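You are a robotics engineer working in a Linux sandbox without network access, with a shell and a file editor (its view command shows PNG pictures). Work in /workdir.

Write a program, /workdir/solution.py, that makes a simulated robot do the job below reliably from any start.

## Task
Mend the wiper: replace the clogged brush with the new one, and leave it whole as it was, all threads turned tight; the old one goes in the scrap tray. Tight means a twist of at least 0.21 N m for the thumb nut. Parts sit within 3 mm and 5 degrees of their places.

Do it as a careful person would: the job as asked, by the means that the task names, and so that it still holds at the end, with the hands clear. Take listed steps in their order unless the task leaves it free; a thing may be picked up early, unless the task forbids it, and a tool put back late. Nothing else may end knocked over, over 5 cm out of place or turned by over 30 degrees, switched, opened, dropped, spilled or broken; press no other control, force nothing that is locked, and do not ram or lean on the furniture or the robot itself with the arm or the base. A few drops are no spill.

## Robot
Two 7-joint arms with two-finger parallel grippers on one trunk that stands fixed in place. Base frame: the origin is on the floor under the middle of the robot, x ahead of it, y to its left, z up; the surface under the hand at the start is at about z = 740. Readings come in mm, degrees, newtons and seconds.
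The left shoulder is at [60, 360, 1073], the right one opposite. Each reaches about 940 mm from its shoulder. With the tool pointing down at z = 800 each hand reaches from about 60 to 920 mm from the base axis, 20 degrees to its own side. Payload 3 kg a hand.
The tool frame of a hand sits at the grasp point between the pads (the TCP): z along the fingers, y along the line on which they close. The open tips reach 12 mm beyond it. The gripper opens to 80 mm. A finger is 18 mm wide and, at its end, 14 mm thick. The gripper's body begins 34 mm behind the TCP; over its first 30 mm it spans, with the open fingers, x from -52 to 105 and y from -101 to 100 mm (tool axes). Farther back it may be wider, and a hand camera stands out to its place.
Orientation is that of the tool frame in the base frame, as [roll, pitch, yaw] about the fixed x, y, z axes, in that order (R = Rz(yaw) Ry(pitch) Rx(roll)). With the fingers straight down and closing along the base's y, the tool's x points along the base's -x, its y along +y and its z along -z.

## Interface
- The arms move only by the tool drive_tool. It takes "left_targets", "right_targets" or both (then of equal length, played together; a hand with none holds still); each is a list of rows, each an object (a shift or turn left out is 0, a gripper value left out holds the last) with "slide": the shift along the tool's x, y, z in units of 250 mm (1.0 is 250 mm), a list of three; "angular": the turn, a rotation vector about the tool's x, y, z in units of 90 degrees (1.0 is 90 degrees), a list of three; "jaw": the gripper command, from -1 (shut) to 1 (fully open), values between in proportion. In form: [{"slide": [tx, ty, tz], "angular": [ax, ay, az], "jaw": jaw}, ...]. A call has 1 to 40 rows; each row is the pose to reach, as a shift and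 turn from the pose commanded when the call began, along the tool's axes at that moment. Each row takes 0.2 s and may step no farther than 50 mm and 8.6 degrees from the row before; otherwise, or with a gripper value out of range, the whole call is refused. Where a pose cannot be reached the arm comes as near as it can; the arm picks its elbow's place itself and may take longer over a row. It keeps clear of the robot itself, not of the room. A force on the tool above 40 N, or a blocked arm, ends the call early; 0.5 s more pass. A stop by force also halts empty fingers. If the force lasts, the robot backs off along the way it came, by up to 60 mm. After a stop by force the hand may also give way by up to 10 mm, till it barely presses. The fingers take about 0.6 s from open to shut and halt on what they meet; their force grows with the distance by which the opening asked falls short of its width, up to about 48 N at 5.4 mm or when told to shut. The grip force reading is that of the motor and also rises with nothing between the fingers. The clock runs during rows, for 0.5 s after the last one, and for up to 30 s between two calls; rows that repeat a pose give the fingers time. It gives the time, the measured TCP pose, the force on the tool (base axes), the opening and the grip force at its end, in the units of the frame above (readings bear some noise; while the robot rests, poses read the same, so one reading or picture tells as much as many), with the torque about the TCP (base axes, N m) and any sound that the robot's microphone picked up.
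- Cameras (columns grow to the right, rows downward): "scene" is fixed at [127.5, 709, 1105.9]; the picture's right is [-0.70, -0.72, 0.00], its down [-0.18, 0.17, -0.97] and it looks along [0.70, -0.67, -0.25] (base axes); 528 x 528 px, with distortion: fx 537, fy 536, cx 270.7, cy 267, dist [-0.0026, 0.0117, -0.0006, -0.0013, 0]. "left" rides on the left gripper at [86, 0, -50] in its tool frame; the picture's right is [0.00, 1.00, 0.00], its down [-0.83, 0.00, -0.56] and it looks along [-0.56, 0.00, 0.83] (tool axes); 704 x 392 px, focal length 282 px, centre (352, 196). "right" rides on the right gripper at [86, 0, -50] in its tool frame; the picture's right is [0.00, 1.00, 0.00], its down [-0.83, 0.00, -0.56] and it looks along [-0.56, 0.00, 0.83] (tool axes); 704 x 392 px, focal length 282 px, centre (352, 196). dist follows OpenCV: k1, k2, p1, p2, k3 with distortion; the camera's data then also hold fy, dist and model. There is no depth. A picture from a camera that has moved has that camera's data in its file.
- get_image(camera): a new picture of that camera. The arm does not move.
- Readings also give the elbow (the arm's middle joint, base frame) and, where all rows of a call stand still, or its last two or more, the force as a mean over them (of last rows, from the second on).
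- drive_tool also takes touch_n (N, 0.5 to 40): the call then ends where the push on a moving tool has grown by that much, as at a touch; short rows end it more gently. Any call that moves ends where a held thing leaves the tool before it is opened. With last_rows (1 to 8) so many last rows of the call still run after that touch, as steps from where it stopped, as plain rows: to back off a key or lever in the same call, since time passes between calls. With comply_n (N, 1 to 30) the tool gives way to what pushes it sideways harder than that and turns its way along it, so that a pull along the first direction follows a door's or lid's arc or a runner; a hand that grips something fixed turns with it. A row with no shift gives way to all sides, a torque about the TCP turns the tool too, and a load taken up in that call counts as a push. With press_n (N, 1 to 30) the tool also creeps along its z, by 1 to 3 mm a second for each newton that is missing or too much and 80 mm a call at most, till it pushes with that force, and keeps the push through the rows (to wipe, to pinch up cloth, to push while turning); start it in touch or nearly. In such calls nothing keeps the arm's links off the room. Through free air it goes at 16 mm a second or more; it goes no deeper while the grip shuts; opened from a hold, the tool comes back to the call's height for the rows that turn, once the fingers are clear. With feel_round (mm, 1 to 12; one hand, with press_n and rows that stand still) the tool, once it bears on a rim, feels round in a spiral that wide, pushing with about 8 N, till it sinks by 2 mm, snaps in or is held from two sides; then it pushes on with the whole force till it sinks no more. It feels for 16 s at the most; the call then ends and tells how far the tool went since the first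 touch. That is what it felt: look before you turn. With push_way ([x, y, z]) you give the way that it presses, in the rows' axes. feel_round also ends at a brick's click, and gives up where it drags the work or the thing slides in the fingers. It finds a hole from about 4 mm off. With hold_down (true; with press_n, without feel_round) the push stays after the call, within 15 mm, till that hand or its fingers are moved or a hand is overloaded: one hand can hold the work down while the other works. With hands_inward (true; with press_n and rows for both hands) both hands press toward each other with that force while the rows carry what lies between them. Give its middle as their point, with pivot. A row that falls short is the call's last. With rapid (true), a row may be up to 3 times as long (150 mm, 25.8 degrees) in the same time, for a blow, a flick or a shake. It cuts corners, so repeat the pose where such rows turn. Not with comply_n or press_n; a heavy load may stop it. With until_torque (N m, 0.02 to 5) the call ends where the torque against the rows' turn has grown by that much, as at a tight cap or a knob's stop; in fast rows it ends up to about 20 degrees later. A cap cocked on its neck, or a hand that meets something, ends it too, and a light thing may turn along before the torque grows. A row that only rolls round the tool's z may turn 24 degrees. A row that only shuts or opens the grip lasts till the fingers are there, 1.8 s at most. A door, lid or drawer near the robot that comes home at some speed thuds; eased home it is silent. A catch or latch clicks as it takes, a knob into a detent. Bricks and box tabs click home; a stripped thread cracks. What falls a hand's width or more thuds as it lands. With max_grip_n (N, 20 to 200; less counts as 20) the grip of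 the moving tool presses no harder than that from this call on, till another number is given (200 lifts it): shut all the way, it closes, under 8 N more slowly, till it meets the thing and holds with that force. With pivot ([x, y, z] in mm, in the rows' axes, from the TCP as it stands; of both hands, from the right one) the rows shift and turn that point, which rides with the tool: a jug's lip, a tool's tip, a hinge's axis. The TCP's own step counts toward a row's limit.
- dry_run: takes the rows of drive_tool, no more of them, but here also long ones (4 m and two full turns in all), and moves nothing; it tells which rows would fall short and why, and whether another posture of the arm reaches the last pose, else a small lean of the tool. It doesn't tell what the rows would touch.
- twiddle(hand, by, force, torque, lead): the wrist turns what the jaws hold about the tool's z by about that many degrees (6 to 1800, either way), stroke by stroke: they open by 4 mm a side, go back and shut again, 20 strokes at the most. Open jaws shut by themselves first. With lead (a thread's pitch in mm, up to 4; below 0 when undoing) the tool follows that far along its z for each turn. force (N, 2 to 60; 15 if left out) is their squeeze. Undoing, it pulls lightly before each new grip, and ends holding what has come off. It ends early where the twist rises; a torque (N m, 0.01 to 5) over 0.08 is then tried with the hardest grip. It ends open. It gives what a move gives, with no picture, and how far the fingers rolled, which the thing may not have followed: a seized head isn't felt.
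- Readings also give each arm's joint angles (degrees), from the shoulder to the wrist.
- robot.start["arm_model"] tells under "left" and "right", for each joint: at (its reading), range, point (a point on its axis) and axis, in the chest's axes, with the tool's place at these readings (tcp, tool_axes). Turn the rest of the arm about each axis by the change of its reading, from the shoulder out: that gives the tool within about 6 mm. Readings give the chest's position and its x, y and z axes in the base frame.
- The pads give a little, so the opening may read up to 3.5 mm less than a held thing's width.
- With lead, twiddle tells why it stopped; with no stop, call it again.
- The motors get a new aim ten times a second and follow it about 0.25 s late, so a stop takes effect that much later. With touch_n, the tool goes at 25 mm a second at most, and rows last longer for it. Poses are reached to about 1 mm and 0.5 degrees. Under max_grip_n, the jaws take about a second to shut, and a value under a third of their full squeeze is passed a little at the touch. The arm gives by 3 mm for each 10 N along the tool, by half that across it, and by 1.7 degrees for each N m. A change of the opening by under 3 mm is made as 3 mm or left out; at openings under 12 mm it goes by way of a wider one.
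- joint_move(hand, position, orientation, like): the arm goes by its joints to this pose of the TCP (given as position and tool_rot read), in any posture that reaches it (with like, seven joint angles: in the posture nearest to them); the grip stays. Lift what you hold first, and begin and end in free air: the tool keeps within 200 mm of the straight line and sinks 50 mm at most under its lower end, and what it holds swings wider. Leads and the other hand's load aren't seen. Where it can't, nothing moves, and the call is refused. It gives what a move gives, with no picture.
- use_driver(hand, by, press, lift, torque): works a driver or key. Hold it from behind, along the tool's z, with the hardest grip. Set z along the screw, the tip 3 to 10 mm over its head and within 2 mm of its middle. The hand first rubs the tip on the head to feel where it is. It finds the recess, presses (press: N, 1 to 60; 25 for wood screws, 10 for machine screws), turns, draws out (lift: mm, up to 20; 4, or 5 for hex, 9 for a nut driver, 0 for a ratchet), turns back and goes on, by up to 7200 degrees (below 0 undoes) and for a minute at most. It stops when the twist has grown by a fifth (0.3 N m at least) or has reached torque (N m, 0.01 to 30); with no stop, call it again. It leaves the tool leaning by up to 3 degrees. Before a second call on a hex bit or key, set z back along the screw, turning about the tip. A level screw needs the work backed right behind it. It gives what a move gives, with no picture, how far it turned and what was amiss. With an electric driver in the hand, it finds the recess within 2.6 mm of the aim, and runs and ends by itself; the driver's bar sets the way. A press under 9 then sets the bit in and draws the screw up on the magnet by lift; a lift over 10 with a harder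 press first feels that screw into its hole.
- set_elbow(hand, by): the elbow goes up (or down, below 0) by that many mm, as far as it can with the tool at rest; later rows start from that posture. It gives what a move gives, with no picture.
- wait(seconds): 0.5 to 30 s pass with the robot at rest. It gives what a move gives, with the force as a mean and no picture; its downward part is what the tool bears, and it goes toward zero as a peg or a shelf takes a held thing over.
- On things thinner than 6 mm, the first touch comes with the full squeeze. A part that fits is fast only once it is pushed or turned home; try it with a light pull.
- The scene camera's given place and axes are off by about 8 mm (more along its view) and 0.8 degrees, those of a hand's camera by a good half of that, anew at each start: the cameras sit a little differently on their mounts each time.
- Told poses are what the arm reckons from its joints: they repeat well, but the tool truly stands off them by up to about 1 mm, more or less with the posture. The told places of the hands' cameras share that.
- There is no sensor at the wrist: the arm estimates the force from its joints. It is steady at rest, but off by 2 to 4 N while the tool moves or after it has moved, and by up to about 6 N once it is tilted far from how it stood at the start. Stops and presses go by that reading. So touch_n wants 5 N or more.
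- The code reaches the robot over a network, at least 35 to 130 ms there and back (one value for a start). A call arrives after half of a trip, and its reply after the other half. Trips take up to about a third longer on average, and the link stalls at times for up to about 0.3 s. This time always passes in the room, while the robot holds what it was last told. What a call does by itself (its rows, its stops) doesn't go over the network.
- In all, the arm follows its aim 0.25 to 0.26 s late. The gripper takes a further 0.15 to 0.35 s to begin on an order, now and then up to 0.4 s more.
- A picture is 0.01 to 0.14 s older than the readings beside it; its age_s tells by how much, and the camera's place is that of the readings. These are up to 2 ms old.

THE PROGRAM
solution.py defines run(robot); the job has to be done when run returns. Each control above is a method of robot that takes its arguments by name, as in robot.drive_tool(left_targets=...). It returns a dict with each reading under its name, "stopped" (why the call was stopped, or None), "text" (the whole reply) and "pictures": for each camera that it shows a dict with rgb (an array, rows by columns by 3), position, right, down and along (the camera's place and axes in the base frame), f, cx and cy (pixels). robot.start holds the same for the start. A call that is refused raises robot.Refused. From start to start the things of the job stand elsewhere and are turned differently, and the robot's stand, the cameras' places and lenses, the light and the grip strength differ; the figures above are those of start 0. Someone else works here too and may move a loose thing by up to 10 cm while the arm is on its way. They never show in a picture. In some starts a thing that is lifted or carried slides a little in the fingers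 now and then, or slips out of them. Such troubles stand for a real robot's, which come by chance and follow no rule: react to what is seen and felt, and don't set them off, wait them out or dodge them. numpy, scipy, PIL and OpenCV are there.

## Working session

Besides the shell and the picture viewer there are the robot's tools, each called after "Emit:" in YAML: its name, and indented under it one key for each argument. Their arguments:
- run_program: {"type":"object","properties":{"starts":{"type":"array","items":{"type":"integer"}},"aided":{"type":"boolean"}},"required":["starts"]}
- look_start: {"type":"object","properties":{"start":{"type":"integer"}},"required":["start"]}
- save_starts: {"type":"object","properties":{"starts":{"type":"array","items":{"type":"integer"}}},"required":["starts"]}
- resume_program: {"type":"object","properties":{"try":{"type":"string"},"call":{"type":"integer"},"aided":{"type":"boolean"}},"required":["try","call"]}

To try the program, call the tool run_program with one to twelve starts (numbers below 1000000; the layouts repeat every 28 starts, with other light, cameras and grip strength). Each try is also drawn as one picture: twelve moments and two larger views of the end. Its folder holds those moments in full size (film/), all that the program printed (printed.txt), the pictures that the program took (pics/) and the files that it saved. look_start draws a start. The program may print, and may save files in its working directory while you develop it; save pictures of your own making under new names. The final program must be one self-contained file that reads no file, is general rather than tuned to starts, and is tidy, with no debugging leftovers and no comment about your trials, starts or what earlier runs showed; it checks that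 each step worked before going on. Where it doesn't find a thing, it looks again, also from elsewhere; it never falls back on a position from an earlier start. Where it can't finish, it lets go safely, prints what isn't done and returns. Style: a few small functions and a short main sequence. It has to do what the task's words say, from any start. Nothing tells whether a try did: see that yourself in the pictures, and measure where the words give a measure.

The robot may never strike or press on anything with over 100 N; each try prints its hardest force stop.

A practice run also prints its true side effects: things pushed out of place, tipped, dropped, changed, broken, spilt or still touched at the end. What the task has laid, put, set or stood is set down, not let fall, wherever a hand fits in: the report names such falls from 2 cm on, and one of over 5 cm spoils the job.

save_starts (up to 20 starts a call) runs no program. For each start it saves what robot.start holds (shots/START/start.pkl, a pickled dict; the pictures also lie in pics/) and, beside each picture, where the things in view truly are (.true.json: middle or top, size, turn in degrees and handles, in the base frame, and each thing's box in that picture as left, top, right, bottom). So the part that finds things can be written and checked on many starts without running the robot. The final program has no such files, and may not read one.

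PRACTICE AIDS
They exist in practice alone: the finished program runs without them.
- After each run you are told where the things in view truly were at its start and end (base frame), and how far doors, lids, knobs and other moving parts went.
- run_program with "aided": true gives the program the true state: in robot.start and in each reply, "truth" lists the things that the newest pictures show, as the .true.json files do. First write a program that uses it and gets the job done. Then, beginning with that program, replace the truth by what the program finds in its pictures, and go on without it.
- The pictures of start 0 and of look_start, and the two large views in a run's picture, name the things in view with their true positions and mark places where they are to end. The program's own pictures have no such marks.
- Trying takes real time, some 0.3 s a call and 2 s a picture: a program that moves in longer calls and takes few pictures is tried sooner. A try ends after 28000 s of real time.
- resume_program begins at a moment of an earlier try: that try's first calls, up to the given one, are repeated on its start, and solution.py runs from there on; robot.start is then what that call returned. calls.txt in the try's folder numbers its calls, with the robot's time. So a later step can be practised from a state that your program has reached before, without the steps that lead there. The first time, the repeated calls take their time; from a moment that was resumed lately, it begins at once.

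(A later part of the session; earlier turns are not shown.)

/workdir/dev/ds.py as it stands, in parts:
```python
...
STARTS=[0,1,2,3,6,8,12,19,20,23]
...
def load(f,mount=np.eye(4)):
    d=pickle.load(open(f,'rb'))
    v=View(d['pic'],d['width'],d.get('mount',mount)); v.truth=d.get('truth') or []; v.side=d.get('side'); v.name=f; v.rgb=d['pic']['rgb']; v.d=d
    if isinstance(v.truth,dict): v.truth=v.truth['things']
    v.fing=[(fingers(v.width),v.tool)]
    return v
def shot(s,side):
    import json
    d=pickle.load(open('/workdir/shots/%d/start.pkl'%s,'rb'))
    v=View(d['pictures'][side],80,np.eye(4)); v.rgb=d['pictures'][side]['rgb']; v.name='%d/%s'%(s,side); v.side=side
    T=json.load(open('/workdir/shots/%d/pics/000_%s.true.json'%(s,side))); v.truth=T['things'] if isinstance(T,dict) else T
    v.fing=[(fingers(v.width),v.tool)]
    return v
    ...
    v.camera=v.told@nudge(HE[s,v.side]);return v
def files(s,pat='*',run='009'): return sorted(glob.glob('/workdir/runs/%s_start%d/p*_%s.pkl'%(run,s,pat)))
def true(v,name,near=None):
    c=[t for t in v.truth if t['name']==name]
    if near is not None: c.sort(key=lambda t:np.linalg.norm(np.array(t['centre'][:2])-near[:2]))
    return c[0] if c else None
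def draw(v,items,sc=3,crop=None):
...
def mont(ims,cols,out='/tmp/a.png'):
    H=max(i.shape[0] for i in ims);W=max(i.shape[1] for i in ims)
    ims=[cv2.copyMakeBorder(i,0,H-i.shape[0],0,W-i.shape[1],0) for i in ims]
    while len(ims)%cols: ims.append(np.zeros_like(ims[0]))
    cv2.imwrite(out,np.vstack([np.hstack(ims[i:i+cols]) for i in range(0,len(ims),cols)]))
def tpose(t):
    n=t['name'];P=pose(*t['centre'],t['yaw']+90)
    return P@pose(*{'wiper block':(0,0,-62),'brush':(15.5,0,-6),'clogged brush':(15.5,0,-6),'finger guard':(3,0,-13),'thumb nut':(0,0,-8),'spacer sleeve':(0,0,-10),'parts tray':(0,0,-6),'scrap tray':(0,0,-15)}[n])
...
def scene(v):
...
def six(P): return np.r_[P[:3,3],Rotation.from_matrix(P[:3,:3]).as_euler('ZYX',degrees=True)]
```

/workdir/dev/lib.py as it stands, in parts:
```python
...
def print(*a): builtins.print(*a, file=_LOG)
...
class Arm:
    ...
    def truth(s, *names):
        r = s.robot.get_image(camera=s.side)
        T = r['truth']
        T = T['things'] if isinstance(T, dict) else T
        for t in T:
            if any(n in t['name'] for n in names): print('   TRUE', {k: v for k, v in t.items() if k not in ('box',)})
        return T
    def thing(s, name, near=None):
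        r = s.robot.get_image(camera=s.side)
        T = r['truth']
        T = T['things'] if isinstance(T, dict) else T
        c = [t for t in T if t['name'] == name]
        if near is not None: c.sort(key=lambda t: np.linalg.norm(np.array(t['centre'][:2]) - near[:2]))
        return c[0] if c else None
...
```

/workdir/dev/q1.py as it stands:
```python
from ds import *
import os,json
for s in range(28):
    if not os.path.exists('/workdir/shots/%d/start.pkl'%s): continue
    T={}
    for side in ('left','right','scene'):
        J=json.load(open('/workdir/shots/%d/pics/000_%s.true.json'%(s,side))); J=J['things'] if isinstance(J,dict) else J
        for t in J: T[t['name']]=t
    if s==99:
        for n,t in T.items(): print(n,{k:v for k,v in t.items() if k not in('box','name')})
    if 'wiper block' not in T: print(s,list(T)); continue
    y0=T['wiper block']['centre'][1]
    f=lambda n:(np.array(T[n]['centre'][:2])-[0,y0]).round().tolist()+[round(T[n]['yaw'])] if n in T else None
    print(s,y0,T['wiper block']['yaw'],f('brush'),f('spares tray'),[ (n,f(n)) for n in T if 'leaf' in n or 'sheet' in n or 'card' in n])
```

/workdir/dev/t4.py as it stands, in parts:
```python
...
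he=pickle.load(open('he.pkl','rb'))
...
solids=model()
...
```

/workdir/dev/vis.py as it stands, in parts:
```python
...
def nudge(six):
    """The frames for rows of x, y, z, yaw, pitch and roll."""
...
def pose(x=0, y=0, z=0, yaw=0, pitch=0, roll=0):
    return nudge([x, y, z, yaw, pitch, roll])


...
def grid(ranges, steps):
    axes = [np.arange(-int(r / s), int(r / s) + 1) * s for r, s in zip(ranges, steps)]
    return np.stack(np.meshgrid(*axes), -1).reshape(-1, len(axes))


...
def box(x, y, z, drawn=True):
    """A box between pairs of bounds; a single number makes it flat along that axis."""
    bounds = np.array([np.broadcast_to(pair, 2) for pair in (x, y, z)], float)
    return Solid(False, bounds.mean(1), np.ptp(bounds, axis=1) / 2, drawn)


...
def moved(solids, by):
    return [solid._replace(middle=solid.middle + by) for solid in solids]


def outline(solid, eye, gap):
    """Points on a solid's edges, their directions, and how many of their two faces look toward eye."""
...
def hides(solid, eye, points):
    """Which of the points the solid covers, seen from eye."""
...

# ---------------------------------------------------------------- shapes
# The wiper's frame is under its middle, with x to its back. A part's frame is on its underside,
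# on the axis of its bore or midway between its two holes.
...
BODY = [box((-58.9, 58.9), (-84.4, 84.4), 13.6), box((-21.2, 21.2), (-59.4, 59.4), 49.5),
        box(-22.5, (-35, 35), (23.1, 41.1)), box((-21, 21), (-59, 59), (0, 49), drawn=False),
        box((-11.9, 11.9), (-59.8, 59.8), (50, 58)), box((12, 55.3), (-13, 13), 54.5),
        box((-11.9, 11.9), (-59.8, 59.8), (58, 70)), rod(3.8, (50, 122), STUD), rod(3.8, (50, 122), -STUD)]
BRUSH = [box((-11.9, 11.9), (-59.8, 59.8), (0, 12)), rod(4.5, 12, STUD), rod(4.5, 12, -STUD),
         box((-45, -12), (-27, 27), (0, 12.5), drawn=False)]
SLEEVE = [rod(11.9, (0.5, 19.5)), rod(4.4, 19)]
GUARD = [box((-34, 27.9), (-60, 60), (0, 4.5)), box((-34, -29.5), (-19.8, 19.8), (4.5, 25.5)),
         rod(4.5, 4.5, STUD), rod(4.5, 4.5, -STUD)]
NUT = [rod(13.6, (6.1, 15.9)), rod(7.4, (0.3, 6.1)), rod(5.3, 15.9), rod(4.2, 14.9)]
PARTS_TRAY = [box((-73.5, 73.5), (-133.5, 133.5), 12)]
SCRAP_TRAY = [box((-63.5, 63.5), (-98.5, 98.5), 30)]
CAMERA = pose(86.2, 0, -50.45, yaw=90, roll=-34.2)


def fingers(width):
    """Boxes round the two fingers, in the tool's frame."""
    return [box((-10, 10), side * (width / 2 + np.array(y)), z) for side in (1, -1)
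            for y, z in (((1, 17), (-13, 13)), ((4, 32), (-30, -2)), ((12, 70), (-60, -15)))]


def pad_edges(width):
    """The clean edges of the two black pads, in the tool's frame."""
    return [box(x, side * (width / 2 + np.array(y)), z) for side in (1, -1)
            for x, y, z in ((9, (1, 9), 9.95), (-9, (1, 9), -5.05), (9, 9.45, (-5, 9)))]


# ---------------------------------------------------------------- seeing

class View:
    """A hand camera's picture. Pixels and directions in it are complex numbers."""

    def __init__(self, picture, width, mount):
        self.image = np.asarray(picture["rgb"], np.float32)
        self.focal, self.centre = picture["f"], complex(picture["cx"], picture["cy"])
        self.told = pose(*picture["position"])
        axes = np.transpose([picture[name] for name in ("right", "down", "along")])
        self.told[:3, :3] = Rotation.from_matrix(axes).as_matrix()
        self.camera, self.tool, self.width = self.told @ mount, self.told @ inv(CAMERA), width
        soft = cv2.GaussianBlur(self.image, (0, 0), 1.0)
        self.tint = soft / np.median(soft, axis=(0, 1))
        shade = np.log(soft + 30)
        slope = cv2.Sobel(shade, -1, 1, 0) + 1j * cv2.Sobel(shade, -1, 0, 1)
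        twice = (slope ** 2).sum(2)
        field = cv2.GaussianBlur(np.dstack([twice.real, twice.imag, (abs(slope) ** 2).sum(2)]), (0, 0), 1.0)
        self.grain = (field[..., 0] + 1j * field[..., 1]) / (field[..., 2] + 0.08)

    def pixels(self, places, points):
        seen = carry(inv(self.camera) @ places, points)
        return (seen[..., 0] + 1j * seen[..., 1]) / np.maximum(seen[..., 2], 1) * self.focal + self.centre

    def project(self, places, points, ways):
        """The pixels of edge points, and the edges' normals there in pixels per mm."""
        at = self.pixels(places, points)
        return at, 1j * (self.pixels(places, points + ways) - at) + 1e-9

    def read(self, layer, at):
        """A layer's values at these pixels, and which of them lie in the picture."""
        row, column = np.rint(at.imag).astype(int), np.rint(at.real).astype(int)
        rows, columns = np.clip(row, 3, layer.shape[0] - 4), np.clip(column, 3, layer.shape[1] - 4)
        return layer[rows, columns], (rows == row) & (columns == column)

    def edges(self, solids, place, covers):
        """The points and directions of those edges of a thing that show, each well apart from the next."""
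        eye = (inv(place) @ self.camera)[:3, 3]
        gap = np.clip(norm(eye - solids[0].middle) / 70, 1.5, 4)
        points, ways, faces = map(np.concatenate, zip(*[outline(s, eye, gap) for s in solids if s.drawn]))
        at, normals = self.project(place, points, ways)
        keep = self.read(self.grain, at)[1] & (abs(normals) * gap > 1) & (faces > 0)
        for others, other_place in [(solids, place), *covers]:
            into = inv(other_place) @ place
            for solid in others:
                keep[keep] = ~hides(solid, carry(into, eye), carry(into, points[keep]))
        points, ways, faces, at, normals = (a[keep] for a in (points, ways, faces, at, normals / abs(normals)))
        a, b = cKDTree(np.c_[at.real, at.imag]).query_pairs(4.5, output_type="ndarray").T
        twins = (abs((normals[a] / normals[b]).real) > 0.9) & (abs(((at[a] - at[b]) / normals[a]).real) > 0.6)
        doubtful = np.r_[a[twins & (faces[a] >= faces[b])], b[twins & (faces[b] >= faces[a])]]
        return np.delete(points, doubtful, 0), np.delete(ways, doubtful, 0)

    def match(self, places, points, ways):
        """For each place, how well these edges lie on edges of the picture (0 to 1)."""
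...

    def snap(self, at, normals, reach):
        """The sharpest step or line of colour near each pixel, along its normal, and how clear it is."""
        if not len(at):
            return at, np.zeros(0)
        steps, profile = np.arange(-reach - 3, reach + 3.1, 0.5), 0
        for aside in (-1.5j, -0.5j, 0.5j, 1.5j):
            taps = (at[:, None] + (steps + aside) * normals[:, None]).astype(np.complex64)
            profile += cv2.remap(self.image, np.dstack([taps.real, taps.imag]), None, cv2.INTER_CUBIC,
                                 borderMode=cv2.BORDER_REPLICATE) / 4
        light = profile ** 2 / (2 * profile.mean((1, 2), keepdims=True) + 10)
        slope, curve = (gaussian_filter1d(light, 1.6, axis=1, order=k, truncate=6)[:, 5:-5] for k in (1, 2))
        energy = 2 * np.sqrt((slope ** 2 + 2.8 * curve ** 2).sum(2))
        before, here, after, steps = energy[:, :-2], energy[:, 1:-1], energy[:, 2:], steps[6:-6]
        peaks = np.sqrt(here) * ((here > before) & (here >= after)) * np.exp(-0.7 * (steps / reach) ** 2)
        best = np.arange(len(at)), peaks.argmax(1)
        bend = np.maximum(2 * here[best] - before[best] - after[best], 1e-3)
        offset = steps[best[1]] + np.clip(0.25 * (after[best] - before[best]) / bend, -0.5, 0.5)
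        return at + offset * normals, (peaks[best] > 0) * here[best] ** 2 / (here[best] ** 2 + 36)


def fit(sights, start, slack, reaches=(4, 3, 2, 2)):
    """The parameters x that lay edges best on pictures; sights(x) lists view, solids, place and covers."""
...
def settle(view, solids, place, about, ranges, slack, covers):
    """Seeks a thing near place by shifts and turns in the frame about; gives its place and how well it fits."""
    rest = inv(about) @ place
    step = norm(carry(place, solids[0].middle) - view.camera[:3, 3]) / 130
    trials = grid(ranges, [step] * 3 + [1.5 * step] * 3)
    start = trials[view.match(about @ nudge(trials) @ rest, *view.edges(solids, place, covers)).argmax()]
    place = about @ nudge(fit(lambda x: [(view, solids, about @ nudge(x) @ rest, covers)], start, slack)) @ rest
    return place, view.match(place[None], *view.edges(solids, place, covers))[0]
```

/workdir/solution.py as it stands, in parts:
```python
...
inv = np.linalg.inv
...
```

```bash
cd /workdir/dev; export OMP_NUM_THREADS=1 OPENBLAS_NUM_THREADS=1
python - <<'E'
s=open('vis.py').read()
s=s.replace('''# ---------------------------------------------------------------- shapes
''','''def outlines(solids, eye, gap):
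    """The outlines of a thing's solids, less what the thing itself hides from eye."""
    points, ways, faces = map(np.concatenate, zip(*[outline(s, eye, gap) for s in solids if s.drawn]))
    keep = (faces > 0) & ~np.any([hides(solid, eye, points) for solid in solids], axis=0)
    return points[keep], ways[keep], faces[keep]


# ---------------------------------------------------------------- shapes
''')
s=s.replace('''        points, ways, faces = map(np.concatenate, zip(*[outline(s, eye, gap) for s in solids if s.drawn]))
        at, normals = self.project(place, points, ways)
        keep = self.read(self.grain, at)[1] & (abs(normals) * gap > 1) & (faces > 0)
        for others, other_place in [(solids, place), *covers]:
''','''        points, ways, faces = outlines(solids, eye, gap)
        at, normals = self.project(place, points, ways)
        keep = self.read(self.grain, at)[1] & (abs(normals) * gap > 1)
        for others, other_place in covers:
''')
s=s.replace('''        self.tint = soft / np.median(soft, axis=(0, 1))
''','''        self.tint = (soft + 1) / np.median(soft + 1, axis=(0, 1))
        self.tint[..., 1:] /= self.tint[..., :1]
''')
s=s.replace('''CAMERA = pose(''','''
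# Bounds on red, green over red and blue over red, against the picture's median colour.
YELLOW, BROWN = ((0.4, 0.72, 0), (3, 1.05, 0.8)), ((0.15, 0.7, 0.2), (0.8, 1, 0.8))
BLACK, GREY = ((0, 0.85, 0.85), (0.65, 1.3, 1.5)), ((0.5, 0.9, 0.9), (1.5, 1.2, 1.35))
RED = ((0.5, 0, 0), (2, 0.65, 0.65))

CAMERA = pose(''')
s+='''

def search(view, thing, around, radius, covers):
    """The best places, with their scores, for a thing that stands upright within radius of a point."""
    step = norm(around - view.camera[:3, 3]) / 100
    spots = nudge(np.r_[around + thing.mark, 0, 0, 0] + grid([radius, radius, 0, 0, 0, 0], [step] * 6))
    tint, inside = view.read(view.tint, view.pixels(np.eye(4), spots[:, :3, 3]))
    spots = spots[inside & (thing.colour[0] < tint).all(1) & (tint < thing.colour[1]).all(1)]
    trials = (spots[:, None] @ nudge(grid([0, 0, 0, thing.turn, 0, 0], [3] * 6))).reshape(-1, 4, 4)
    trials = trials @ inv(pose(*thing.mark))
    points, ways, _ = outlines(thing.solids, np.array([0, 0, 2000]), 1.5 + thing.solids[0].half[1] / 10)
    scores, found = view.match(trials, points[ways[:, 2] == 0], ways[ways[:, 2] == 0]), []
    while len(found) < 6 and scores.max(initial=0) > 0.1:
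        place = trials[scores.argmax()]
        found.append(settle(view, thing.solids, place, place, [step, step, 0, 3, 0, 0], STANDING, covers)+(scores.max(),))
        scores[norm(trials[:, :3, 3] - place[:3, 3], axis=1) < 3 * step] = 0
    return found
'''
s=s.replace('''class View:''','''STANDING = [5, 5, 1, 3, 0.1, 0.1]


class View:''')
open('vis.py','w').write(s)
E
cat > t10.py <<'E'
from ds import *
import os,time,sys
from types import SimpleNamespace as NS
FULL=BODY+moved(BRUSH,[0,0,70])+moved(GUARD,[0,0,102.2])+[x for k in(36,-36) for x in moved(SLEEVE,[0,k,82.1])+moved(NUT,[0,k,106.8])]
TH={'wiper block':NS(solids=FULL,colour=YELLOW,mark=(0,0,106.7),turn=30,z=740),'parts tray':NS(solids=PARTS_TRAY,colour=GREY,mark=(0,0,4),turn=15,z=740),
'scrap tray':NS(solids=SCRAP_TRAY,colour=RED,mark=(0,0,4),turn=90,z=740),'brush':NS(solids=BRUSH,colour=BLACK,mark=(-28,0,11),turn=180,z=744)}
def pads_mount(v):
    P,sc=settle(v,pad_edges(80),v.tool,v.told,[14,14,20,0,0,0],[5,5,8,.01,.01,.01],[])
    return inv(v.told)@v.tool@inv(P)@v.told,sc
if __name__=='__main__':
  for s in map(int,sys.argv[1:]):
    if not os.path.exists('/workdir/shots/%d/start.pkl'%s): continue
    vs=[shot(s,k) for k in('left','right')];T={t['name']:t for v in vs for t in v.truth}
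    if 'wiper block' not in T: T['wiper block']=dict(name='wiper block',centre=[745,T['finger guard']['centre'][1],802],yaw=-90)
    for v in vs:
        M,sc=pads_mount(v);v.camera=v.told@M;o='%2d %5s x%d z%d %.2f'%(s,v.side,v.tool[0,3],v.tool[2,3],sc)
        for n,th in TH.items():
            t0=time.time();F=search(v,th,np.array([750,200 if v.side=='left' else -200,th.z]),350,v.fing);F.sort(key=lambda f:-f[1])
            err=lambda P:np.linalg.norm((P-tpose(T[n]))[:2,3]) if n in T else -1
            o+=' | %s '%n[:5]+('%.2f/%.2f e%3.0f w%.2f'%(F[0][1],F[0][2],err(F[0][0]),max([f[1] for f in F if err(f[0])>15]+[0])) if F else '-'*20)+' %.0fs'%(time.time()-t0)
        print(o,flush=True)
E
(python t10.py 0 1 2 3 4 6 > /tmp/o1 2>&1 &  python t10.py 8 9 11 12 13 14 >/tmp/o2 2>&1; wait; cat /tmp/o1 /tmp/o2)
```

```text
 0  left x536 z1018 0.86 | wiper 0.67/0.38 e  4 w0.19 1s | parts 0.75/0.55 e  2 w0.47 1s | scrap 0.61/0.41 e 64 w0.61 0s | brush 0.67/0.77 e  7 w0.31 1s
 0 right x625 z1059 0.86 | wiper 0.66/0.56 e  4 w0.36 1s | parts 0.39/0.39 e373 w0.39 1s | scrap 0.86/0.84 e  3 w0.56 0s | brush 0.39/0.45 e240 w0.39 1s
 1  left x535 z1061 0.84 | wiper 0.59/0.55 e  2 w0.21 1s | parts 0.75/0.72 e  2 w0.44 1s | scrap -------------------- 0s | brush 0.67/0.73 e  1 w0.37 1s
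 1 right x641 z1031 0.80 | wiper 0.63/0.55 e  3 w0.28 1s | parts 0.60/0.45 e518 w0.60 1s | scrap 0.87/0.83 e  4 w0.68 1s | brush 0.33/0.44 e283 w0.33 1s
 2  left x618 z1123 0.85 | wiper 0.53/0.53 e  5 w0.32 1s | parts 0.77/0.72 e  5 w0.53 1s | scrap -------------------- 0s | brush 0.68/0.76 e  7 w0.44 0s
 2 right x470 z1092 0.85 | wiper 0.33/0.25 e 20 w0.33 1s | parts 0.55/0.42 e471 w0.55 1s | scrap 0.82/0.79 e -1 w0.00 0s | brush 0.62/0.49 e180 w0.62 1s
 3  left x570 z1054 0.86 | wiper 0.61/0.52 e  1 w0.20 1s | parts 0.77/0.74 e  1 w0.41 1s | scrap -------------------- 0s | brush 0.69/0.74 e  3 w0.31 1s
 3 right x620 z1046 0.86 | wiper 0.61/0.54 e  1 w0.26 1s | parts 0.58/0.37 e454 w0.58 1s | scrap 0.85/0.83 e  0 w0.69 0s | brush 0.00/0.56 e238 w0.00 1s
 4  left x507 z1122 0.83 | wiper 0.62/0.51 e  3 w0.30 1s | parts 0.77/0.77 e  5 w0.59 1s | scrap -------------------- 0s | brush 0.60/0.63 e  4 w0.44 1s
 4 right x604 z1097 0.74 | wiper 0.64/0.57 e  4 w0.28 1s | parts 0.47/0.47 e282 w0.47 1s | scrap 0.83/0.80 e  5 w0.68 0s | brush 0.38/0.45 e142 w0.38 1s
 6  left x638 z1118 0.80 | wiper 0.65/0.57 e  2 w0.43 1s | parts 0.84/0.81 e  2 w0.53 1s | scrap -------------------- 0s | brush 0.66/0.75 e  0 w0.39 0s
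 6 right x587 z1046 0.84 | wiper 0.65/0.53 e  3 w0.28 1s | parts 0.66/0.38 e504 w0.66 1s | scrap 0.84/0.82 e  3 w0.68 0s | brush 0.40/0.43 e471 w0.40 1s
 8  left x552 z1046 0.83 | wiper 0.65/0.56 e  2 w0.25 1s | parts 0.82/0.80 e  2 w0.47 1s | scrap 0.63/0.49 e 64 w0.63 0s | brush 0.69/0.75 e  5 w0.42 1s
 8 right x617 z1036 0.85 | wiper 0.68/0.57 e  1 w0.29 1s | parts 0.64/0.56 e523 w0.64 1s | scrap 0.87/0.84 e  1 w0.68 0s | brush 0.25/0.44 e242 w0.25 1s
 9  left x544 z1110 0.86 | wiper 0.59/0.54 e  1 w0.29 1s | parts 0.61/0.62 e  1 w0.46 1s | scrap -------------------- 0s | brush 0.66/0.74 e  3 w0.41 1s
 9 right x580 z1070 0.87 | wiper 0.64/0.52 e  3 w0.19 1s | parts 0.62/0.41 e478 w0.62 1s | scrap 0.79/0.77 e  4 w0.69 0s | brush 0.28/0.48 e482 w0.28 1s
11  left x514 z1039 0.84 | wiper 0.64/0.27 e  1 w0.18 1s | parts 0.79/0.81 e  5 w0.48 1s | scrap -------------------- 0s | brush 0.66/0.72 e  2 w0.53 1s
11 right x490 z1124 0.80 | wiper 0.60/0.53 e  3 w0.23 1s | parts 0.60/0.47 e464 w0.60 1s | scrap 0.85/0.81 e -1 w0.00 0s | brush 0.34/0.51 e136 w0.34 0s
12  left x515 z1075 0.84 | wiper 0.62/0.54 e  5 w0.16 1s | parts 0.82/0.80 e  3 w0.47 1s | scrap -------------------- 0s | brush 0.64/0.72 e  7 w0.35 1s
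12 right x546 z1028 0.82 | wiper 0.67/0.48 e  2 w0.27 1s | parts 0.46/0.41 e286 w0.46 1s | scrap 0.81/0.59 e  4 w0.69 0s | brush 0.43/0.47 e500 w0.43 1s
13  left x646 z1035 0.81 | wiper 0.68/0.56 e  1 w0.34 1s | parts 0.83/0.75 e  2 w0.50 1s | scrap -------------------- 0s | brush 0.68/0.77 e  5 w0.31 1s
13 right x587 z1060 0.85 | wiper 0.60/0.50 e  2 w0.28 1s | parts 0.64/0.45 e531 w0.64 1s | scrap 0.82/0.79 e  1 w0.71 0s | brush 0.40/0.45 e452 w0.40 1s
14  left x501 z1117 0.83 | wiper 0.60/0.57 e  4 w0.22 1s | parts 0.80/0.78 e  0 w0.48 1s | scrap -------------------- 0s | brush 0.51/0.66 e 11 w0.45 1s
14 right x617 z1025 0.85 | wiper 0.67/0.53 e  5 w0.33 1s | parts 0.37/0.30 e312 w0.37 1s | scrap 0.84/0.82 e  3 w0.65 0s | brush 0.68/0.43 e385 w0.68 1s
```

```bash
cd /workdir/dev; export OMP_NUM_THREADS=1 OPENBLAS_NUM_THREADS=1
cat > t11.py <<'E'
from ds import *
from t10 import pads_mount
import sys,time
rng=np.random.default_rng(1)
def calibrate(views, solids, place, mount, reaches):
    def sights(x):
        for view in views: view.camera = view.told @ mount @ nudge(x[4:])
        return [sight for view in views for sight in ((view, solids, place @ pose(*x[:4]), view.fing), (view, pad_edges(80), view.tool, []))]
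    x = fit(sights, np.zeros(10), [5, 5, 3, 3, 3, 3, 3, 0.7, 0.7, 0.7], reaches)
    score=min(view.match(at[None], *view.edges(sol, at, cov))[0] for view, sol, at, cov in sights(x))
    return place @ pose(*x[:4]), mount @ nudge(x[4:]), score
for s in map(int,sys.argv[1:]):
    fs=files(s,'cal')
    for i in range(0,len(fs),5):
        vs=[load(f) for f in fs[i:i+5]];W,sol,_=scene(vs[0])
        M0,sc=pads_mount(vs[0]);o='%d %s %d tool-told %s '%(s,vs[0].side,len(sol),np.mean([v.tool[:3,3]-v.d['pos'] for v in vs],0))
        for k in (0,4):
          for reaches in((6,5,4,3,2,2),):
            v=vs[k];v.camera=v.told@M0
            W0,s0=settle(v,sol,W@pose(*rng.normal(0,3,2)),W,[12,12,0,4,0,0],STANDING,v.fing)
            t0=time.time();W1,M,sc=calibrate(vs,sol,W0,M0,reaches)
            o+='| %.2f %s %.2f %.1fs'%(s0,six(inv(W)@W1)[:4],sc,time.time()-t0)
        print(o,flush=True)
E
(python t11.py 0 1 2 3 6 > /tmp/o1 2>&1 &  python t11.py 8 12 19 20 23 >/tmp/o2 2>&1; wait; cat /tmp/o1 /tmp/o2)
```

```text
0 left 29 tool-told [-0.02  0.17 -0.11] | 0.68 [-0.41 -0.12 -0.27  0.13] 0.67 1.0s| 0.67 [-0.64 -0.28 -0.31  0.09] 0.66 1.0s
0 right 13 tool-told [ 0.06 -0.19  0.42] | 0.68 [0.47 0.35 0.88 0.08] 0.66 0.5s| 0.68 [0.46 0.39 0.88 0.1 ] 0.66 0.5s
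1 left 27 tool-told [-0.24 -0.04  0.11] | 0.61 [-0.32 -0.02 -0.93  0.01] 0.62 0.9s| 0.63 [-0.34  0.17 -0.93  0.03] 0.63 0.9s
1 right 13 tool-told [ 0.01  0.3  -0.21] | 0.64 [ 0.23  0.31 -0.54 -0.41] 0.63 0.5s| 0.66 [ 0.31  0.42 -0.49 -0.37] 0.62 0.5s
2 left 29 tool-told [-0.04 -0.32  0.01] | 0.67 [-0.2   0.09 -0.66  0.09] 0.65 1.0s| 0.68 [-0.57  0.23 -0.81  0.12] 0.65 1.0s
2 right 13 tool-told [ 0.15  0.5  -0.04] | 0.61 [1.   0.59 0.44 0.14] 0.60 0.5s| 0.61 [0.96 0.6  0.39 0.14] 0.60 0.5s
3 left 27 tool-told [ 0.21 -0.03 -0.09] | 0.69 [ 0.19  0.57 -0.71  0.06] 0.64 0.9s| 0.66 [ 0.19  0.6  -0.71  0.06] 0.66 0.9s
3 right 13 tool-told [-0.09  0.13 -0.07] | 0.60 [0.14 0.   0.03 0.11] 0.60 0.5s| 0.63 [ 0.17 -0.01  0.04  0.1 ] 0.60 0.5s
6 left 27 tool-told [-0.02  0.23 -0.19] | 0.69 [ 0.2   0.33 -0.77  0.51] 0.67 0.9s| 0.70 [ 0.25  0.29 -0.76  0.51] 0.68 1.0s
6 right 23 tool-told [-0.06 -0.04  0.11] | 0.67 [ 0.17 -0.25  0.02 -0.25] 0.67 0.8s| 0.69 [ 0.1  -0.32 -0.   -0.25] 0.67 0.8s
8 left 29 tool-told [ 0.15 -0.35 -0.28] | 0.68 [ 0.17 -0.2  -0.07 -0.3 ] 0.66 0.9s| 0.72 [-0.04 -0.3  -0.18 -0.32] 0.64 0.9s
8 right 13 tool-told [-0.09  0.19  0.12] | 0.67 [ 0.38  0.19 -1.15  0.09] 0.67 0.4s| 0.71 [ 0.35  0.14 -1.18  0.09] 0.66 0.5s
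12 left 25 tool-told [-0.17 -0.12 -0.22] | 0.68 [-0.73 -0.46 -0.74  0.3 ] 0.67 0.8s| 0.69 [-1.1  -0.39 -0.91  0.35] 0.66 0.8s
12 right 13 tool-told [-1.78 -0.26 -2.19] | 0.64 [-0.53 -2.38 -1.76 -0.86] 0.47 0.5s| 0.63 [-0.5  -2.37 -1.73 -0.86] 0.48 0.5s
19 left 29 tool-told [-0.13 -0.29  0.1 ] | 0.67 [ 0.72  0.03 -1.05 -0.53] 0.65 1.0s| 0.69 [ 0.44  0.2  -2.49 -0.51] 0.37 1.0s
19 right 25 tool-told [-0.39  0.06 -0.13] | 0.67 [-0.62  0.44  0.05 -0.1 ] 0.67 0.9s| 0.68 [-0.78  0.37 -0.03 -0.1 ] 0.66 0.9s
20 right 25 tool-told [ 0.16  0.33 -0.01] | 0.68 [-0.1   0.16 -0.41 -0.11] 0.65 0.9s| 0.70 [-0.3   0.06 -0.5  -0.11] 0.67 0.8s
23 left 29 tool-told [ 0.06 -0.28 -0.55] | 0.67 [ 0.13 -0.51 -0.77 -0.09] 0.67 1.0s| 0.65 [ 0.32 -0.76 -0.71 -0.13] 0.65 1.0s
23 right 13 tool-told [-0.14  0.48  0.04] | 0.68 [ 0.16  0.36 -0.02  0.28] 0.68 0.5s| 0.71 [ 0.11  0.32 -0.05  0.29] 0.68 0.5s
```

```bash
cd /workdir/dev; export OMP_NUM_THREADS=1 OPENBLAS_NUM_THREADS=1
cat > q3.py <<'E'
from ds import *
for f in files(12,'cal')[5:]:
    v=load(f);print(v.tool[:3,3],v.d['pos'],v.d['pic'].get('age_s'),six(inv(v.tool)[:3,:3].T.T@np.eye(3,4)[:, :4] if 0 else v.tool)[3:])
n=0;big=[]
for s in STARTS:
    for f in files(s):
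        d=pickle.load(open(f,'rb'));p=d['pic'];t=np.array(p['position'])-d['rot']@CAMERA[:3,3]-d['pos'];n+=1
        if norm(t)>1.2: big.append((f[-32:],t))
print(n);[print(*b) for b in big]
E
python q3.py; grep -n -B3 -A1 "snap 3[34] cal" ../runs/009_start12/log.txt | cut -c1-220
```

```text
[673.34  -0.94 956.86] [675.9  -0.8 958.7] 0.088 [ 179.85   -0.06 -179.52]
[744.37  -3.05 897.2 ] [745.5  -0.3 899.5] 0.09 [-120.02   -0.37 -179.99]
[744.96   1.96 896.63] [746.5  -0.3 898.4] 0.08 [119.75   0.05 179.91]
[684.58   0.26 906.08] [685.8   0.5 908.9] 0.106 [-179.91   30.21 -179.9 ]
[723.65  -0.42 891.76] [726.1  -0.  894. ] 0.086 [179.96  -0.06 179.95]
539
uns/009_start3/p045_new_held.pkl [-0.34  0.6  -1.42]
ir/runs/009_start12/p033_cal.pkl [-2.59 -0.09 -1.9 ]
ir/runs/009_start12/p034_cal.pkl [-1.26 -2.6  -2.2 ]
ir/runs/009_start12/p035_cal.pkl [-1.61  2.27 -1.85]
ir/runs/009_start12/p036_cal.pkl [-1.22  0.05 -2.84]
ir/runs/009_start12/p037_cal.pkl [-2.49 -0.31 -2.3 ]
ns/009_start12/p038_old_over.pkl [ 3.45 -0.16 -0.89]
ns/009_start12/p039_old_grip.pkl [ 3.25 -0.03 -0.79]
ns/009_start12/p040_old_held.pkl [ 3.22 -0.03 -0.98]
s/009_start12/p041_old_held2.pkl [ 3.15  0.13 -0.59]
uns/009_start12/p042_old_put.pkl [ 3.45 -0.07 -0.99]
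ir/runs/009_start19/p004_cal.pkl [-1.32 -1.11 -0.04]
uns/009_start23/p017_nut_put.pkl [ 0.59 -0.94  1.1 ]
200-go [669.8 170.4 960. ] -> [668.2 170.4 959.7] [-180.0, -0.2, -179.9] F [ 1.4  0.6 -1.6] T [-0.19  0.11  0.03] w 40.1 0.0 t 275.1
201-go [ 520.  440. 1000.] -> [519.  440.8 999.1] [-179.8, 0.2, 180.0] F [ 1.1 -0.9 -0.6] T [ 0.2  -0.11  0.07] w 40.1 0.0 t 277.1
202-go [675.   0. 960.] -> [ 6.759e+02 -8.000e-01  9.587e+02] [-179.5, -0.1, 179.9] F [-0.4 -1.  -1.2] T [-0.1  -0.11  0.23] w 80.0 0.1 t 279.8
203:## snap 33 cal [ 6.759e+02 -8.000e-01  9.587e+02]
204-   TRUE wiper block [745.0, 0.0, 802.0] -90.0 0
205-go [745.   0. 900.] -> [ 7.455e+02 -3.000e-01  8.995e+02] [-180.0, -0.3, -119.9] F [-0.7  0.2 -0.9] T [-0.08 -0.14  0.33] w 80.0 0.0 t 282.1
206:## snap 34 cal [ 7.455e+02 -3.000e-01  8.995e+02]
207-   TRUE wiper block [745.0, 0.0, 802.0] -90.0 0
```

```bash
cd /workdir/dev; export OMP_NUM_THREADS=1 OPENBLAS_NUM_THREADS=1
cat > q4.py <<'E'
from ds import *
import os
for s in range(28):
    if not os.path.exists('/workdir/shots/%d/start.pkl'%s): continue
    d=pickle.load(open('/workdir/shots/%d/start.pkl'%s,'rb'));o='%2d'%s
    for k in('left','right'):
        v=shot(s,k);r,p,y=d[k+'_tool_rot'];T=pose(*d[k+'_position'],y,p,r)
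        o+=' %s f%.1f'%(six(inv(T)@v.told),v.focal)
        fs=[pickle.load(open(f,'rb')) for f in files(s)];fs=[x for x in fs if x['side']==k]
        if fs: o+=' run '+str(np.mean([x['rot'].T@(np.array(x['pic']['position'])-x['pos']) for x in fs],0))
    print(o)
E
python q4.py
```

```text
 0 [ 86.2    0.5  -50.4   89.95  -0.09 -34.26] f282.5 run [ 86.19   0.16 -50.42] [ 86.7   -0.3  -50.6   89.98  -0.07 -34.26] f282.5 run [ 86.07   0.07 -50.62]
 1 [ 86.    -0.2  -50.7   89.97   0.04 -34.18] f282.5 run [ 86.35   0.   -50.42] [ 86.1   -0.   -50.3   89.98   0.04 -34.19] f282.5 run [ 86.24   0.21 -50.33]
 2 [ 85.9   -0.4  -50.4   89.93   0.01 -34.16] f282.5 run [ 86.25  -0.23 -50.41] [ 86.2    0.3  -50.7   89.95   0.05 -34.13] f282.5 run [ 86.13   0.1  -50.47]
 3 [ 85.9   -0.1  -50.5   90.     0.06 -34.21] f282.5 run [ 86.09   0.01 -50.42] [ 86.6   -0.25 -50.4   89.99   0.08 -34.24] f282.5 run [ 86.17  -0.03 -50.47]
 4 [ 85.9    0.   -50.6   90.14   0.03 -34.24] f282.5 [ 86.4    0.05 -50.6   90.11   0.01 -34.24] f282.5
 6 [ 86.     0.   -50.3   89.97   0.02 -34.13] f282.5 run [ 86.17   0.08 -50.42] [ 86.2   -0.1  -50.5   90.03  -0.01 -34.17] f282.5 run [ 86.32  -0.05 -50.55]
 8 [ 85.9   -0.21 -50.3   89.97   0.05 -34.2 ] f282.5 run [ 86.1   -0.12 -50.42] [ 86.1    0.25 -50.9   89.99   0.01 -34.17] f282.5 run [ 86.22  -0.08 -50.66]
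 9 [ 86.3    0.4  -50.3   90.07   0.04 -34.17] f282.5 [ 86.3    0.2  -50.8   89.99   0.03 -34.13] f282.5
11 [ 86.1    0.   -50.5   90.03  -0.02 -34.22] f282.5 [ 86.5    0.4  -50.6   90.04   0.06 -34.19] f282.5
12 [ 86.1    0.   -50.8   90.05  -0.06 -34.18] f282.5 run [ 86.3    0.04 -50.43] [ 88.88  -0.18 -48.45  90.01  -0.08 -34.21] f282.5 run [ 88.93  -0.08 -48.48]
13 [ 86.2    0.1  -50.4   90.02  -0.01 -34.21] f282.5 [ 86.1    0.3  -50.6   90.04  -0.01 -34.22] f282.5
14 [ 85.9   -0.3  -50.2   89.98   0.01 -34.18] f282.5 [ 86.2    0.1  -50.3   90.    -0.02 -34.2 ] f282.5
15 [ 86.4   -0.1  -50.3   90.07  -0.01 -34.27] f282.5 [ 86.1   -0.1  -50.5   90.05   0.01 -34.24] f282.5
16 [ 86.21   0.15 -50.35  90.05  -0.04 -34.15] f282.5 [ 85.7   -0.3  -50.6   89.99   0.01 -34.13] f282.5
17 [ 83.6    0.1  -47.4   89.9   -0.   -34.33] f282.5 [ 86.4    0.4  -50.9   89.89  -0.02 -34.21] f282.5
18 [ 85.89   0.1  -50.35  89.95  -0.05 -34.15] f282.5 [ 85.8    0.05 -50.3   89.98  -0.03 -34.17] f282.5
19 [ 85.8    0.1  -50.6   89.99   0.01 -34.15] f282.5 run [ 86.16  -0.1  -50.52] [ 86.5    0.   -50.6   89.95   0.02 -34.16] f282.5 run [ 86.3    0.04 -50.58]
20 [ 86.3   -0.55 -50.6   89.97  -0.03 -34.1 ] f282.5 [ 86.1    0.   -50.8   89.98  -0.01 -34.19] f282.5 run [ 86.11  -0.05 -50.52]
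21 [ 85.9    0.3  -50.3   90.03   0.03 -34.15] f282.5 [ 86.4   -0.1  -50.7   90.07   0.01 -34.12] f282.5
22 [ 86.1    0.2  -50.2   89.91  -0.01 -34.29] f282.5 [ 86.3    0.   -50.6   89.99  -0.03 -34.22] f282.5
23 [ 85.9   -0.25 -50.3   89.94   0.04 -34.15] f282.5 run [ 86.16  -0.11 -50.38] [ 85.8    0.3  -50.3   90.01   0.02 -34.17] f282.5 run [ 86.28   0.08 -50.52]
24 [ 86.1    0.1  -50.5   90.08  -0.08 -34.16] f282.5 [ 86.2    0.05 -50.6   90.11  -0.08 -34.15] f282.5
25 [ 86.19  -0.34 -50.45  90.11  -0.02 -34.31] f282.5 [ 86.     0.15 -50.6   90.09  -0.03 -34.26] f282.5
27 [ 86.4   -0.45 -50.6   89.98  -0.11 -34.2 ] f282.5 [ 86.11  -0.1  -50.55  89.98  -0.12 -34.2 ] f282.5
```

```bash
cd /workdir/dev; export OMP_NUM_THREADS=1 OPENBLAS_NUM_THREADS=1
python - <<'E'
s=open('vis.py').read()
a=s.index('    def __init__(self, picture, width, mount):');b=s.index('        soft = ')
s=s[:a]+'''    def __init__(self, picture, tool, mount, width):
        self.image = np.asarray(picture["rgb"], np.float32)
        self.focal, self.centre = picture["f"], complex(picture["cx"], picture["cy"])
        self.tool, self.camera, self.fingers = tool, tool @ mount, [(fingers(width), tool)]
'''+s[b:]
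s=s.replace('''
CAMERA = pose(86.2, 0, -50.45, yaw=90, roll=-34.2)
''','')
s=s.replace('''        for others, other_place in covers:
''','''        for others, other_place in covers:
''')
s+='''

def calibrate(views, solids, place, mount):
    """The camera's true mount and the wiper's place, from views of the wiper and the open pads; and the worst fit."""
    def sights(x):
        for view in views:
            view.camera = view.tool @ mount @ nudge(x[4:])
        return [sight for view in views for sight in ((view, solids, place @ pose(*x[:4]), view.fingers),
                                                      (view, PADS, view.tool, []))]

    for reaches in ((6, 5, 4, 3), (4, 3, 2, 2), (3, 2, 2, 2)):
        x = fit(sights, np.zeros(10), [5, 5, 3, 3, 3, 3, 3, 0.7, 0.7, 0.7], reaches)
        place, mount = place @ pose(*x[:4]), mount @ nudge(x[4:])
    return mount, place, min(view.score(*sight) for view, *sight in sights(np.zeros(10)))
'''
s=s.replace('''    def snap(self''','''    def score(self, solids, place, covers):
        return self.match(place[None], *self.edges(solids, place, covers))[0]

    def snap(self''')
s=s.replace("return place, view.match(place[None], *view.edges(solids, place, covers))[0]","return place, view.score(solids, place, covers)")
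a=s.index('def pad_edges');b=s.index('# ---------------------------------------------------------------- seeing')
s=s[:a].rstrip()+'\n\n\n'+s[b:]
s=s.replace('''
# Bounds on red''','''PADS = [box(x, side * np.array(y), z) for side in (1, -1)
        for x, y, z in ((9, (41, 49), 9.95), (-9, (41, 49), -5.05), (9, 49.45, (-5, 9)))]

# Bounds on red''')
open('vis.py','w').write(s)
s=open('ds.py').read()
a=s.index('HE=');b=s.index('def files')
s=s[:a]+'''import os,json
HE=pickle.load(open('/workdir/dev/he.pkl','rb'))
def told(p):
    T=pose(*p['position']);T[:3,:3]=Rotation.from_matrix(np.transpose([p[n] for n in('right','down','along')])).as_matrix();return T
NOM=pose(86.2,0,-50.45,yaw=90,roll=-34.2)
def nominal(s,side): return pose(88.93,0,-48.48,yaw=90,roll=-34.2) if (s,side)==(12,'right') else NOM
def load(f,mount=None):
    d=pickle.load(open(f,'rb'));s=int(f.split('_start')[1].split('/')[0]);N=nominal(s,d.get('side'))
    v=View(d['pic'],d.get('tool',told(d['pic'])@inv(N)),d.get('mount',N) if mount is None else mount,d['width']); v.truth=d.get('truth') or []; v.side=d.get('side'); v.name=f; v.rgb=d['pic']['rgb']; v.d=d;v.width=d['width'];v.nom=N
    if isinstance(v.truth,dict): v.truth=v.truth['things']
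    return v
def shot(s,side):
    d=pickle.load(open('/workdir/shots/%d/start.pkl'%s,'rb'));p=d['pictures'][side]
    v=View(p,told(p)@inv(NOM),NOM,80); v.rgb=p['rgb']; v.name='%d/%s'%(s,side); v.side=side;v.width=80
    T=json.load(open('/workdir/shots/%d/pics/000_%s.true.json'%(s,side))); v.truth=T['things'] if isinstance(T,dict) else T
    return v
def loadc(f,s):
    v=load(f)
    if (s,v.side) not in HE: return None
    v.camera=v.tool@HE[s,v.side];return v
'''+s[b:]
open('ds.py','w').write(s)
E
cat > t11.py <<'E'
from ds import *
import sys,time
rng=np.random.default_rng(1);out={}
for s in STARTS:
    fs=files(s,'cal')
    for i in range(0,len(fs),5):
        vs=[load(f) for f in fs[i:i+5]];W,sol,_=scene(vs[0]);v=vs[0]
        P,sc=settle(v,PADS,v.tool,v.camera,[14,14,20,0,0,0],[5,5,8,.01,.01,.01],[])
        M0=inv(P)@v.camera;o='%d %s %d '%(s,vs[0].side,len(sol))
        for k in (4,0):
            v=vs[k];v.camera=v.tool@M0
            W0,s0=settle(v,sol,W@pose(*rng.normal(0,3,2)),W,[12,12,0,4,0,0],STANDING,v.fingers)
            M,W1,sc=calibrate(vs,sol,W0,M0)
            o+='| %s %.2f '%(six(inv(W)@W1)[:4],sc)
        out[s,v.side]=M
        print(o,six(inv(v.nom)@M),flush=True)
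pickle.dump(out,open('he.pkl','wb'))
E
python t11.py
```

```text
0 left 29 | [-0.63 -0.28 -0.31  0.09] 0.66 | [-0.42 -0.12 -0.26  0.14] 0.67  [ 3.49  1.87  8.96 -0.23  0.38 -0.48]
0 right 13 | [0.46 0.39 0.88 0.1 ] 0.66 | [0.47 0.34 0.88 0.08] 0.66  [ 1.24  3.61 -4.29  0.29 -0.52  0.06]
1 left 27 | [-0.34  0.17 -0.92  0.04] 0.63 | [-0.32 -0.02 -0.93  0.02] 0.62  [-0.98 -2.88 -7.37 -0.37 -0.15  0.06]
1 right 13 | [ 0.31  0.42 -0.47 -0.39] 0.62 | [ 0.22  0.31 -0.52 -0.41] 0.63  [-2.05 -4.75 -1.38 -0.05 -0.71  0.03]
2 left 29 | [-0.57  0.23 -0.81  0.12] 0.65 | [-0.2   0.09 -0.66  0.09] 0.65  [-6.32 -0.06 -4.02 -0.06 -0.12 -0.59]
2 right 13 | [0.96 0.6  0.4  0.14] 0.60 | [1.   0.59 0.43 0.14] 0.60  [-2.27  4.19 -8.41  0.02 -0.13 -0.25]
3 left 27 | [ 0.19  0.59 -0.71  0.06] 0.66 | [ 0.19  0.57 -0.71  0.06] 0.64  [ 0.96  2.66 -0.18  0.21 -0.14 -0.07]
3 right 13 | [ 0.17 -0.02  0.04  0.1 ] 0.60 | [0.14 0.   0.03 0.1 ] 0.60  [ 0.96  0.21 -3.89  0.36  0.   -0.07]
6 left 27 | [ 0.25  0.29 -0.76  0.51] 0.68 | [ 0.2   0.33 -0.77  0.52] 0.67  [ 2.76 -3.05  1.02  0.11  0.31 -0.  ]
6 right 23 | [ 0.11 -0.33 -0.   -0.25] 0.68 | [ 0.18 -0.25  0.02 -0.25] 0.67  [ 2.22 -0.39 -9.05  0.61 -0.29 -0.18]
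8 left 29 | [-0.04 -0.3  -0.17 -0.33] 0.64 | [ 0.17 -0.19 -0.07 -0.3 ] 0.66  [ 0.67 -7.14  1.4   0.52  0.02 -0.4 ]
8 right 13 | [ 0.35  0.14 -1.18  0.08] 0.66 | [ 0.39  0.19 -1.15  0.09] 0.67  [-2.16  1.36 -4.3   0.1  -0.03  0.11]
12 left 25 | [-1.1  -0.38 -0.9   0.37] 0.66 | [-0.73 -0.46 -0.74  0.32] 0.68  [ 1.7  -0.99 -5.11 -0.42  0.44 -0.3 ]
12 right 13 | [ 0.33 -2.06  0.63 -0.75] 0.60 | [ 0.27 -2.06  0.58 -0.75] 0.60  [-4.04  8.62 -5.46  0.18 -0.36  0.39]
19 left 29 | [ 0.35  0.2  -3.12 -0.47] 0.41 | [ 0.53  0.11 -3.05 -0.43] 0.39  [ 0.45 -4.19  8.    0.32 -0.16 -0.06]
19 right 25 | [-0.79  0.37 -0.03 -0.1 ] 0.66 | [-0.62  0.44  0.05 -0.1 ] 0.67  [ 1.54 -2.31  3.69  0.28  0.12 -0.16]
20 right 25 | [-0.3   0.07 -0.5  -0.11] 0.67 | [-0.1   0.16 -0.41 -0.11] 0.65  [-0.88  5.34 -2.86  0.05  0.13 -0.47]
23 left 29 | [ 0.32 -0.75 -0.71 -0.14] 0.65 | [ 0.13 -0.5  -0.77 -0.09] 0.67  [-0.03 -0.84 -1.44  0.62  0.32  0.19]
23 right 13 | [ 0.11  0.31 -0.05  0.29] 0.68 | [ 0.16  0.36 -0.02  0.29] 0.68  [-4.73  0.5  -2.45  0.01  0.16 -0.36]
```

```bash
cd /workdir/dev; export OMP_NUM_THREADS=1 OPENBLAS_NUM_THREADS=1
cat > q5.py <<'E'
from ds import *
ims=[]
for s,i in((19,0),(12,5)):
    vs=[loadc(f,s) for f in files(s,'cal')[i:i+5]]
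    for v in vs:
        W,sol,_=scene(v);P,sc=settle(v,sol,W,W,[4,4,0,2,0,0],[5,5,3,3,.01,.01],v.fingers)
        print(s,six(inv(W)@P)[:4],'%.2f %.2f'%(sc,v.score(PADS,v.tool,[])),true(v,'wiper block')['centre'],true(v,'wiper block')['yaw'])
    for v in vs[:2]: ims.append(draw(v,[(PADS,v.tool)],2,(140,260,570,392)))
mont(ims,2)
E
python q5.py
```

```text
19 [ 0.68  0.24 -2.62 -0.32] 0.65 0.40 [745.0, -50.0, 802.0] -90.0
19 [ 0.27 -0.14 -2.44 -0.45] 0.65 0.42 [745.0, -50.0, 802.0] -90.0
19 [ 0.83  0.39 -3.53 -0.34] 0.70 0.42 [745.0, -50.0, 802.0] -90.0
19 [ 0.71 -0.54 -3.2  -0.62] 0.73 0.39 [745.0, -50.0, 802.0] -90.0
19 [ 0.51  0.19 -3.08 -0.39] 0.69 0.40 [745.0, -50.0, 802.0] -90.0
12 [-0.17 -1.94  1.21 -0.65] 0.63 0.85 [745.0, 0.0, 802.0] -90.0
12 [ 0.35 -1.47  0.02 -0.85] 0.62 0.83 [745.0, 0.0, 802.0] -90.0
12 [ 0.18 -0.87  0.87 -0.8 ] 0.66 0.79 [745.0, 0.0, 802.0] -90.0
12 [ 0.77 -2.61  0.31 -0.78] 0.70 0.85 [745.0, 0.0, 802.0] -90.0
12 [ 0.41 -2.09  0.01 -0.75] 0.64 0.86 [745.0, 0.0, 802.0] -90.0
```

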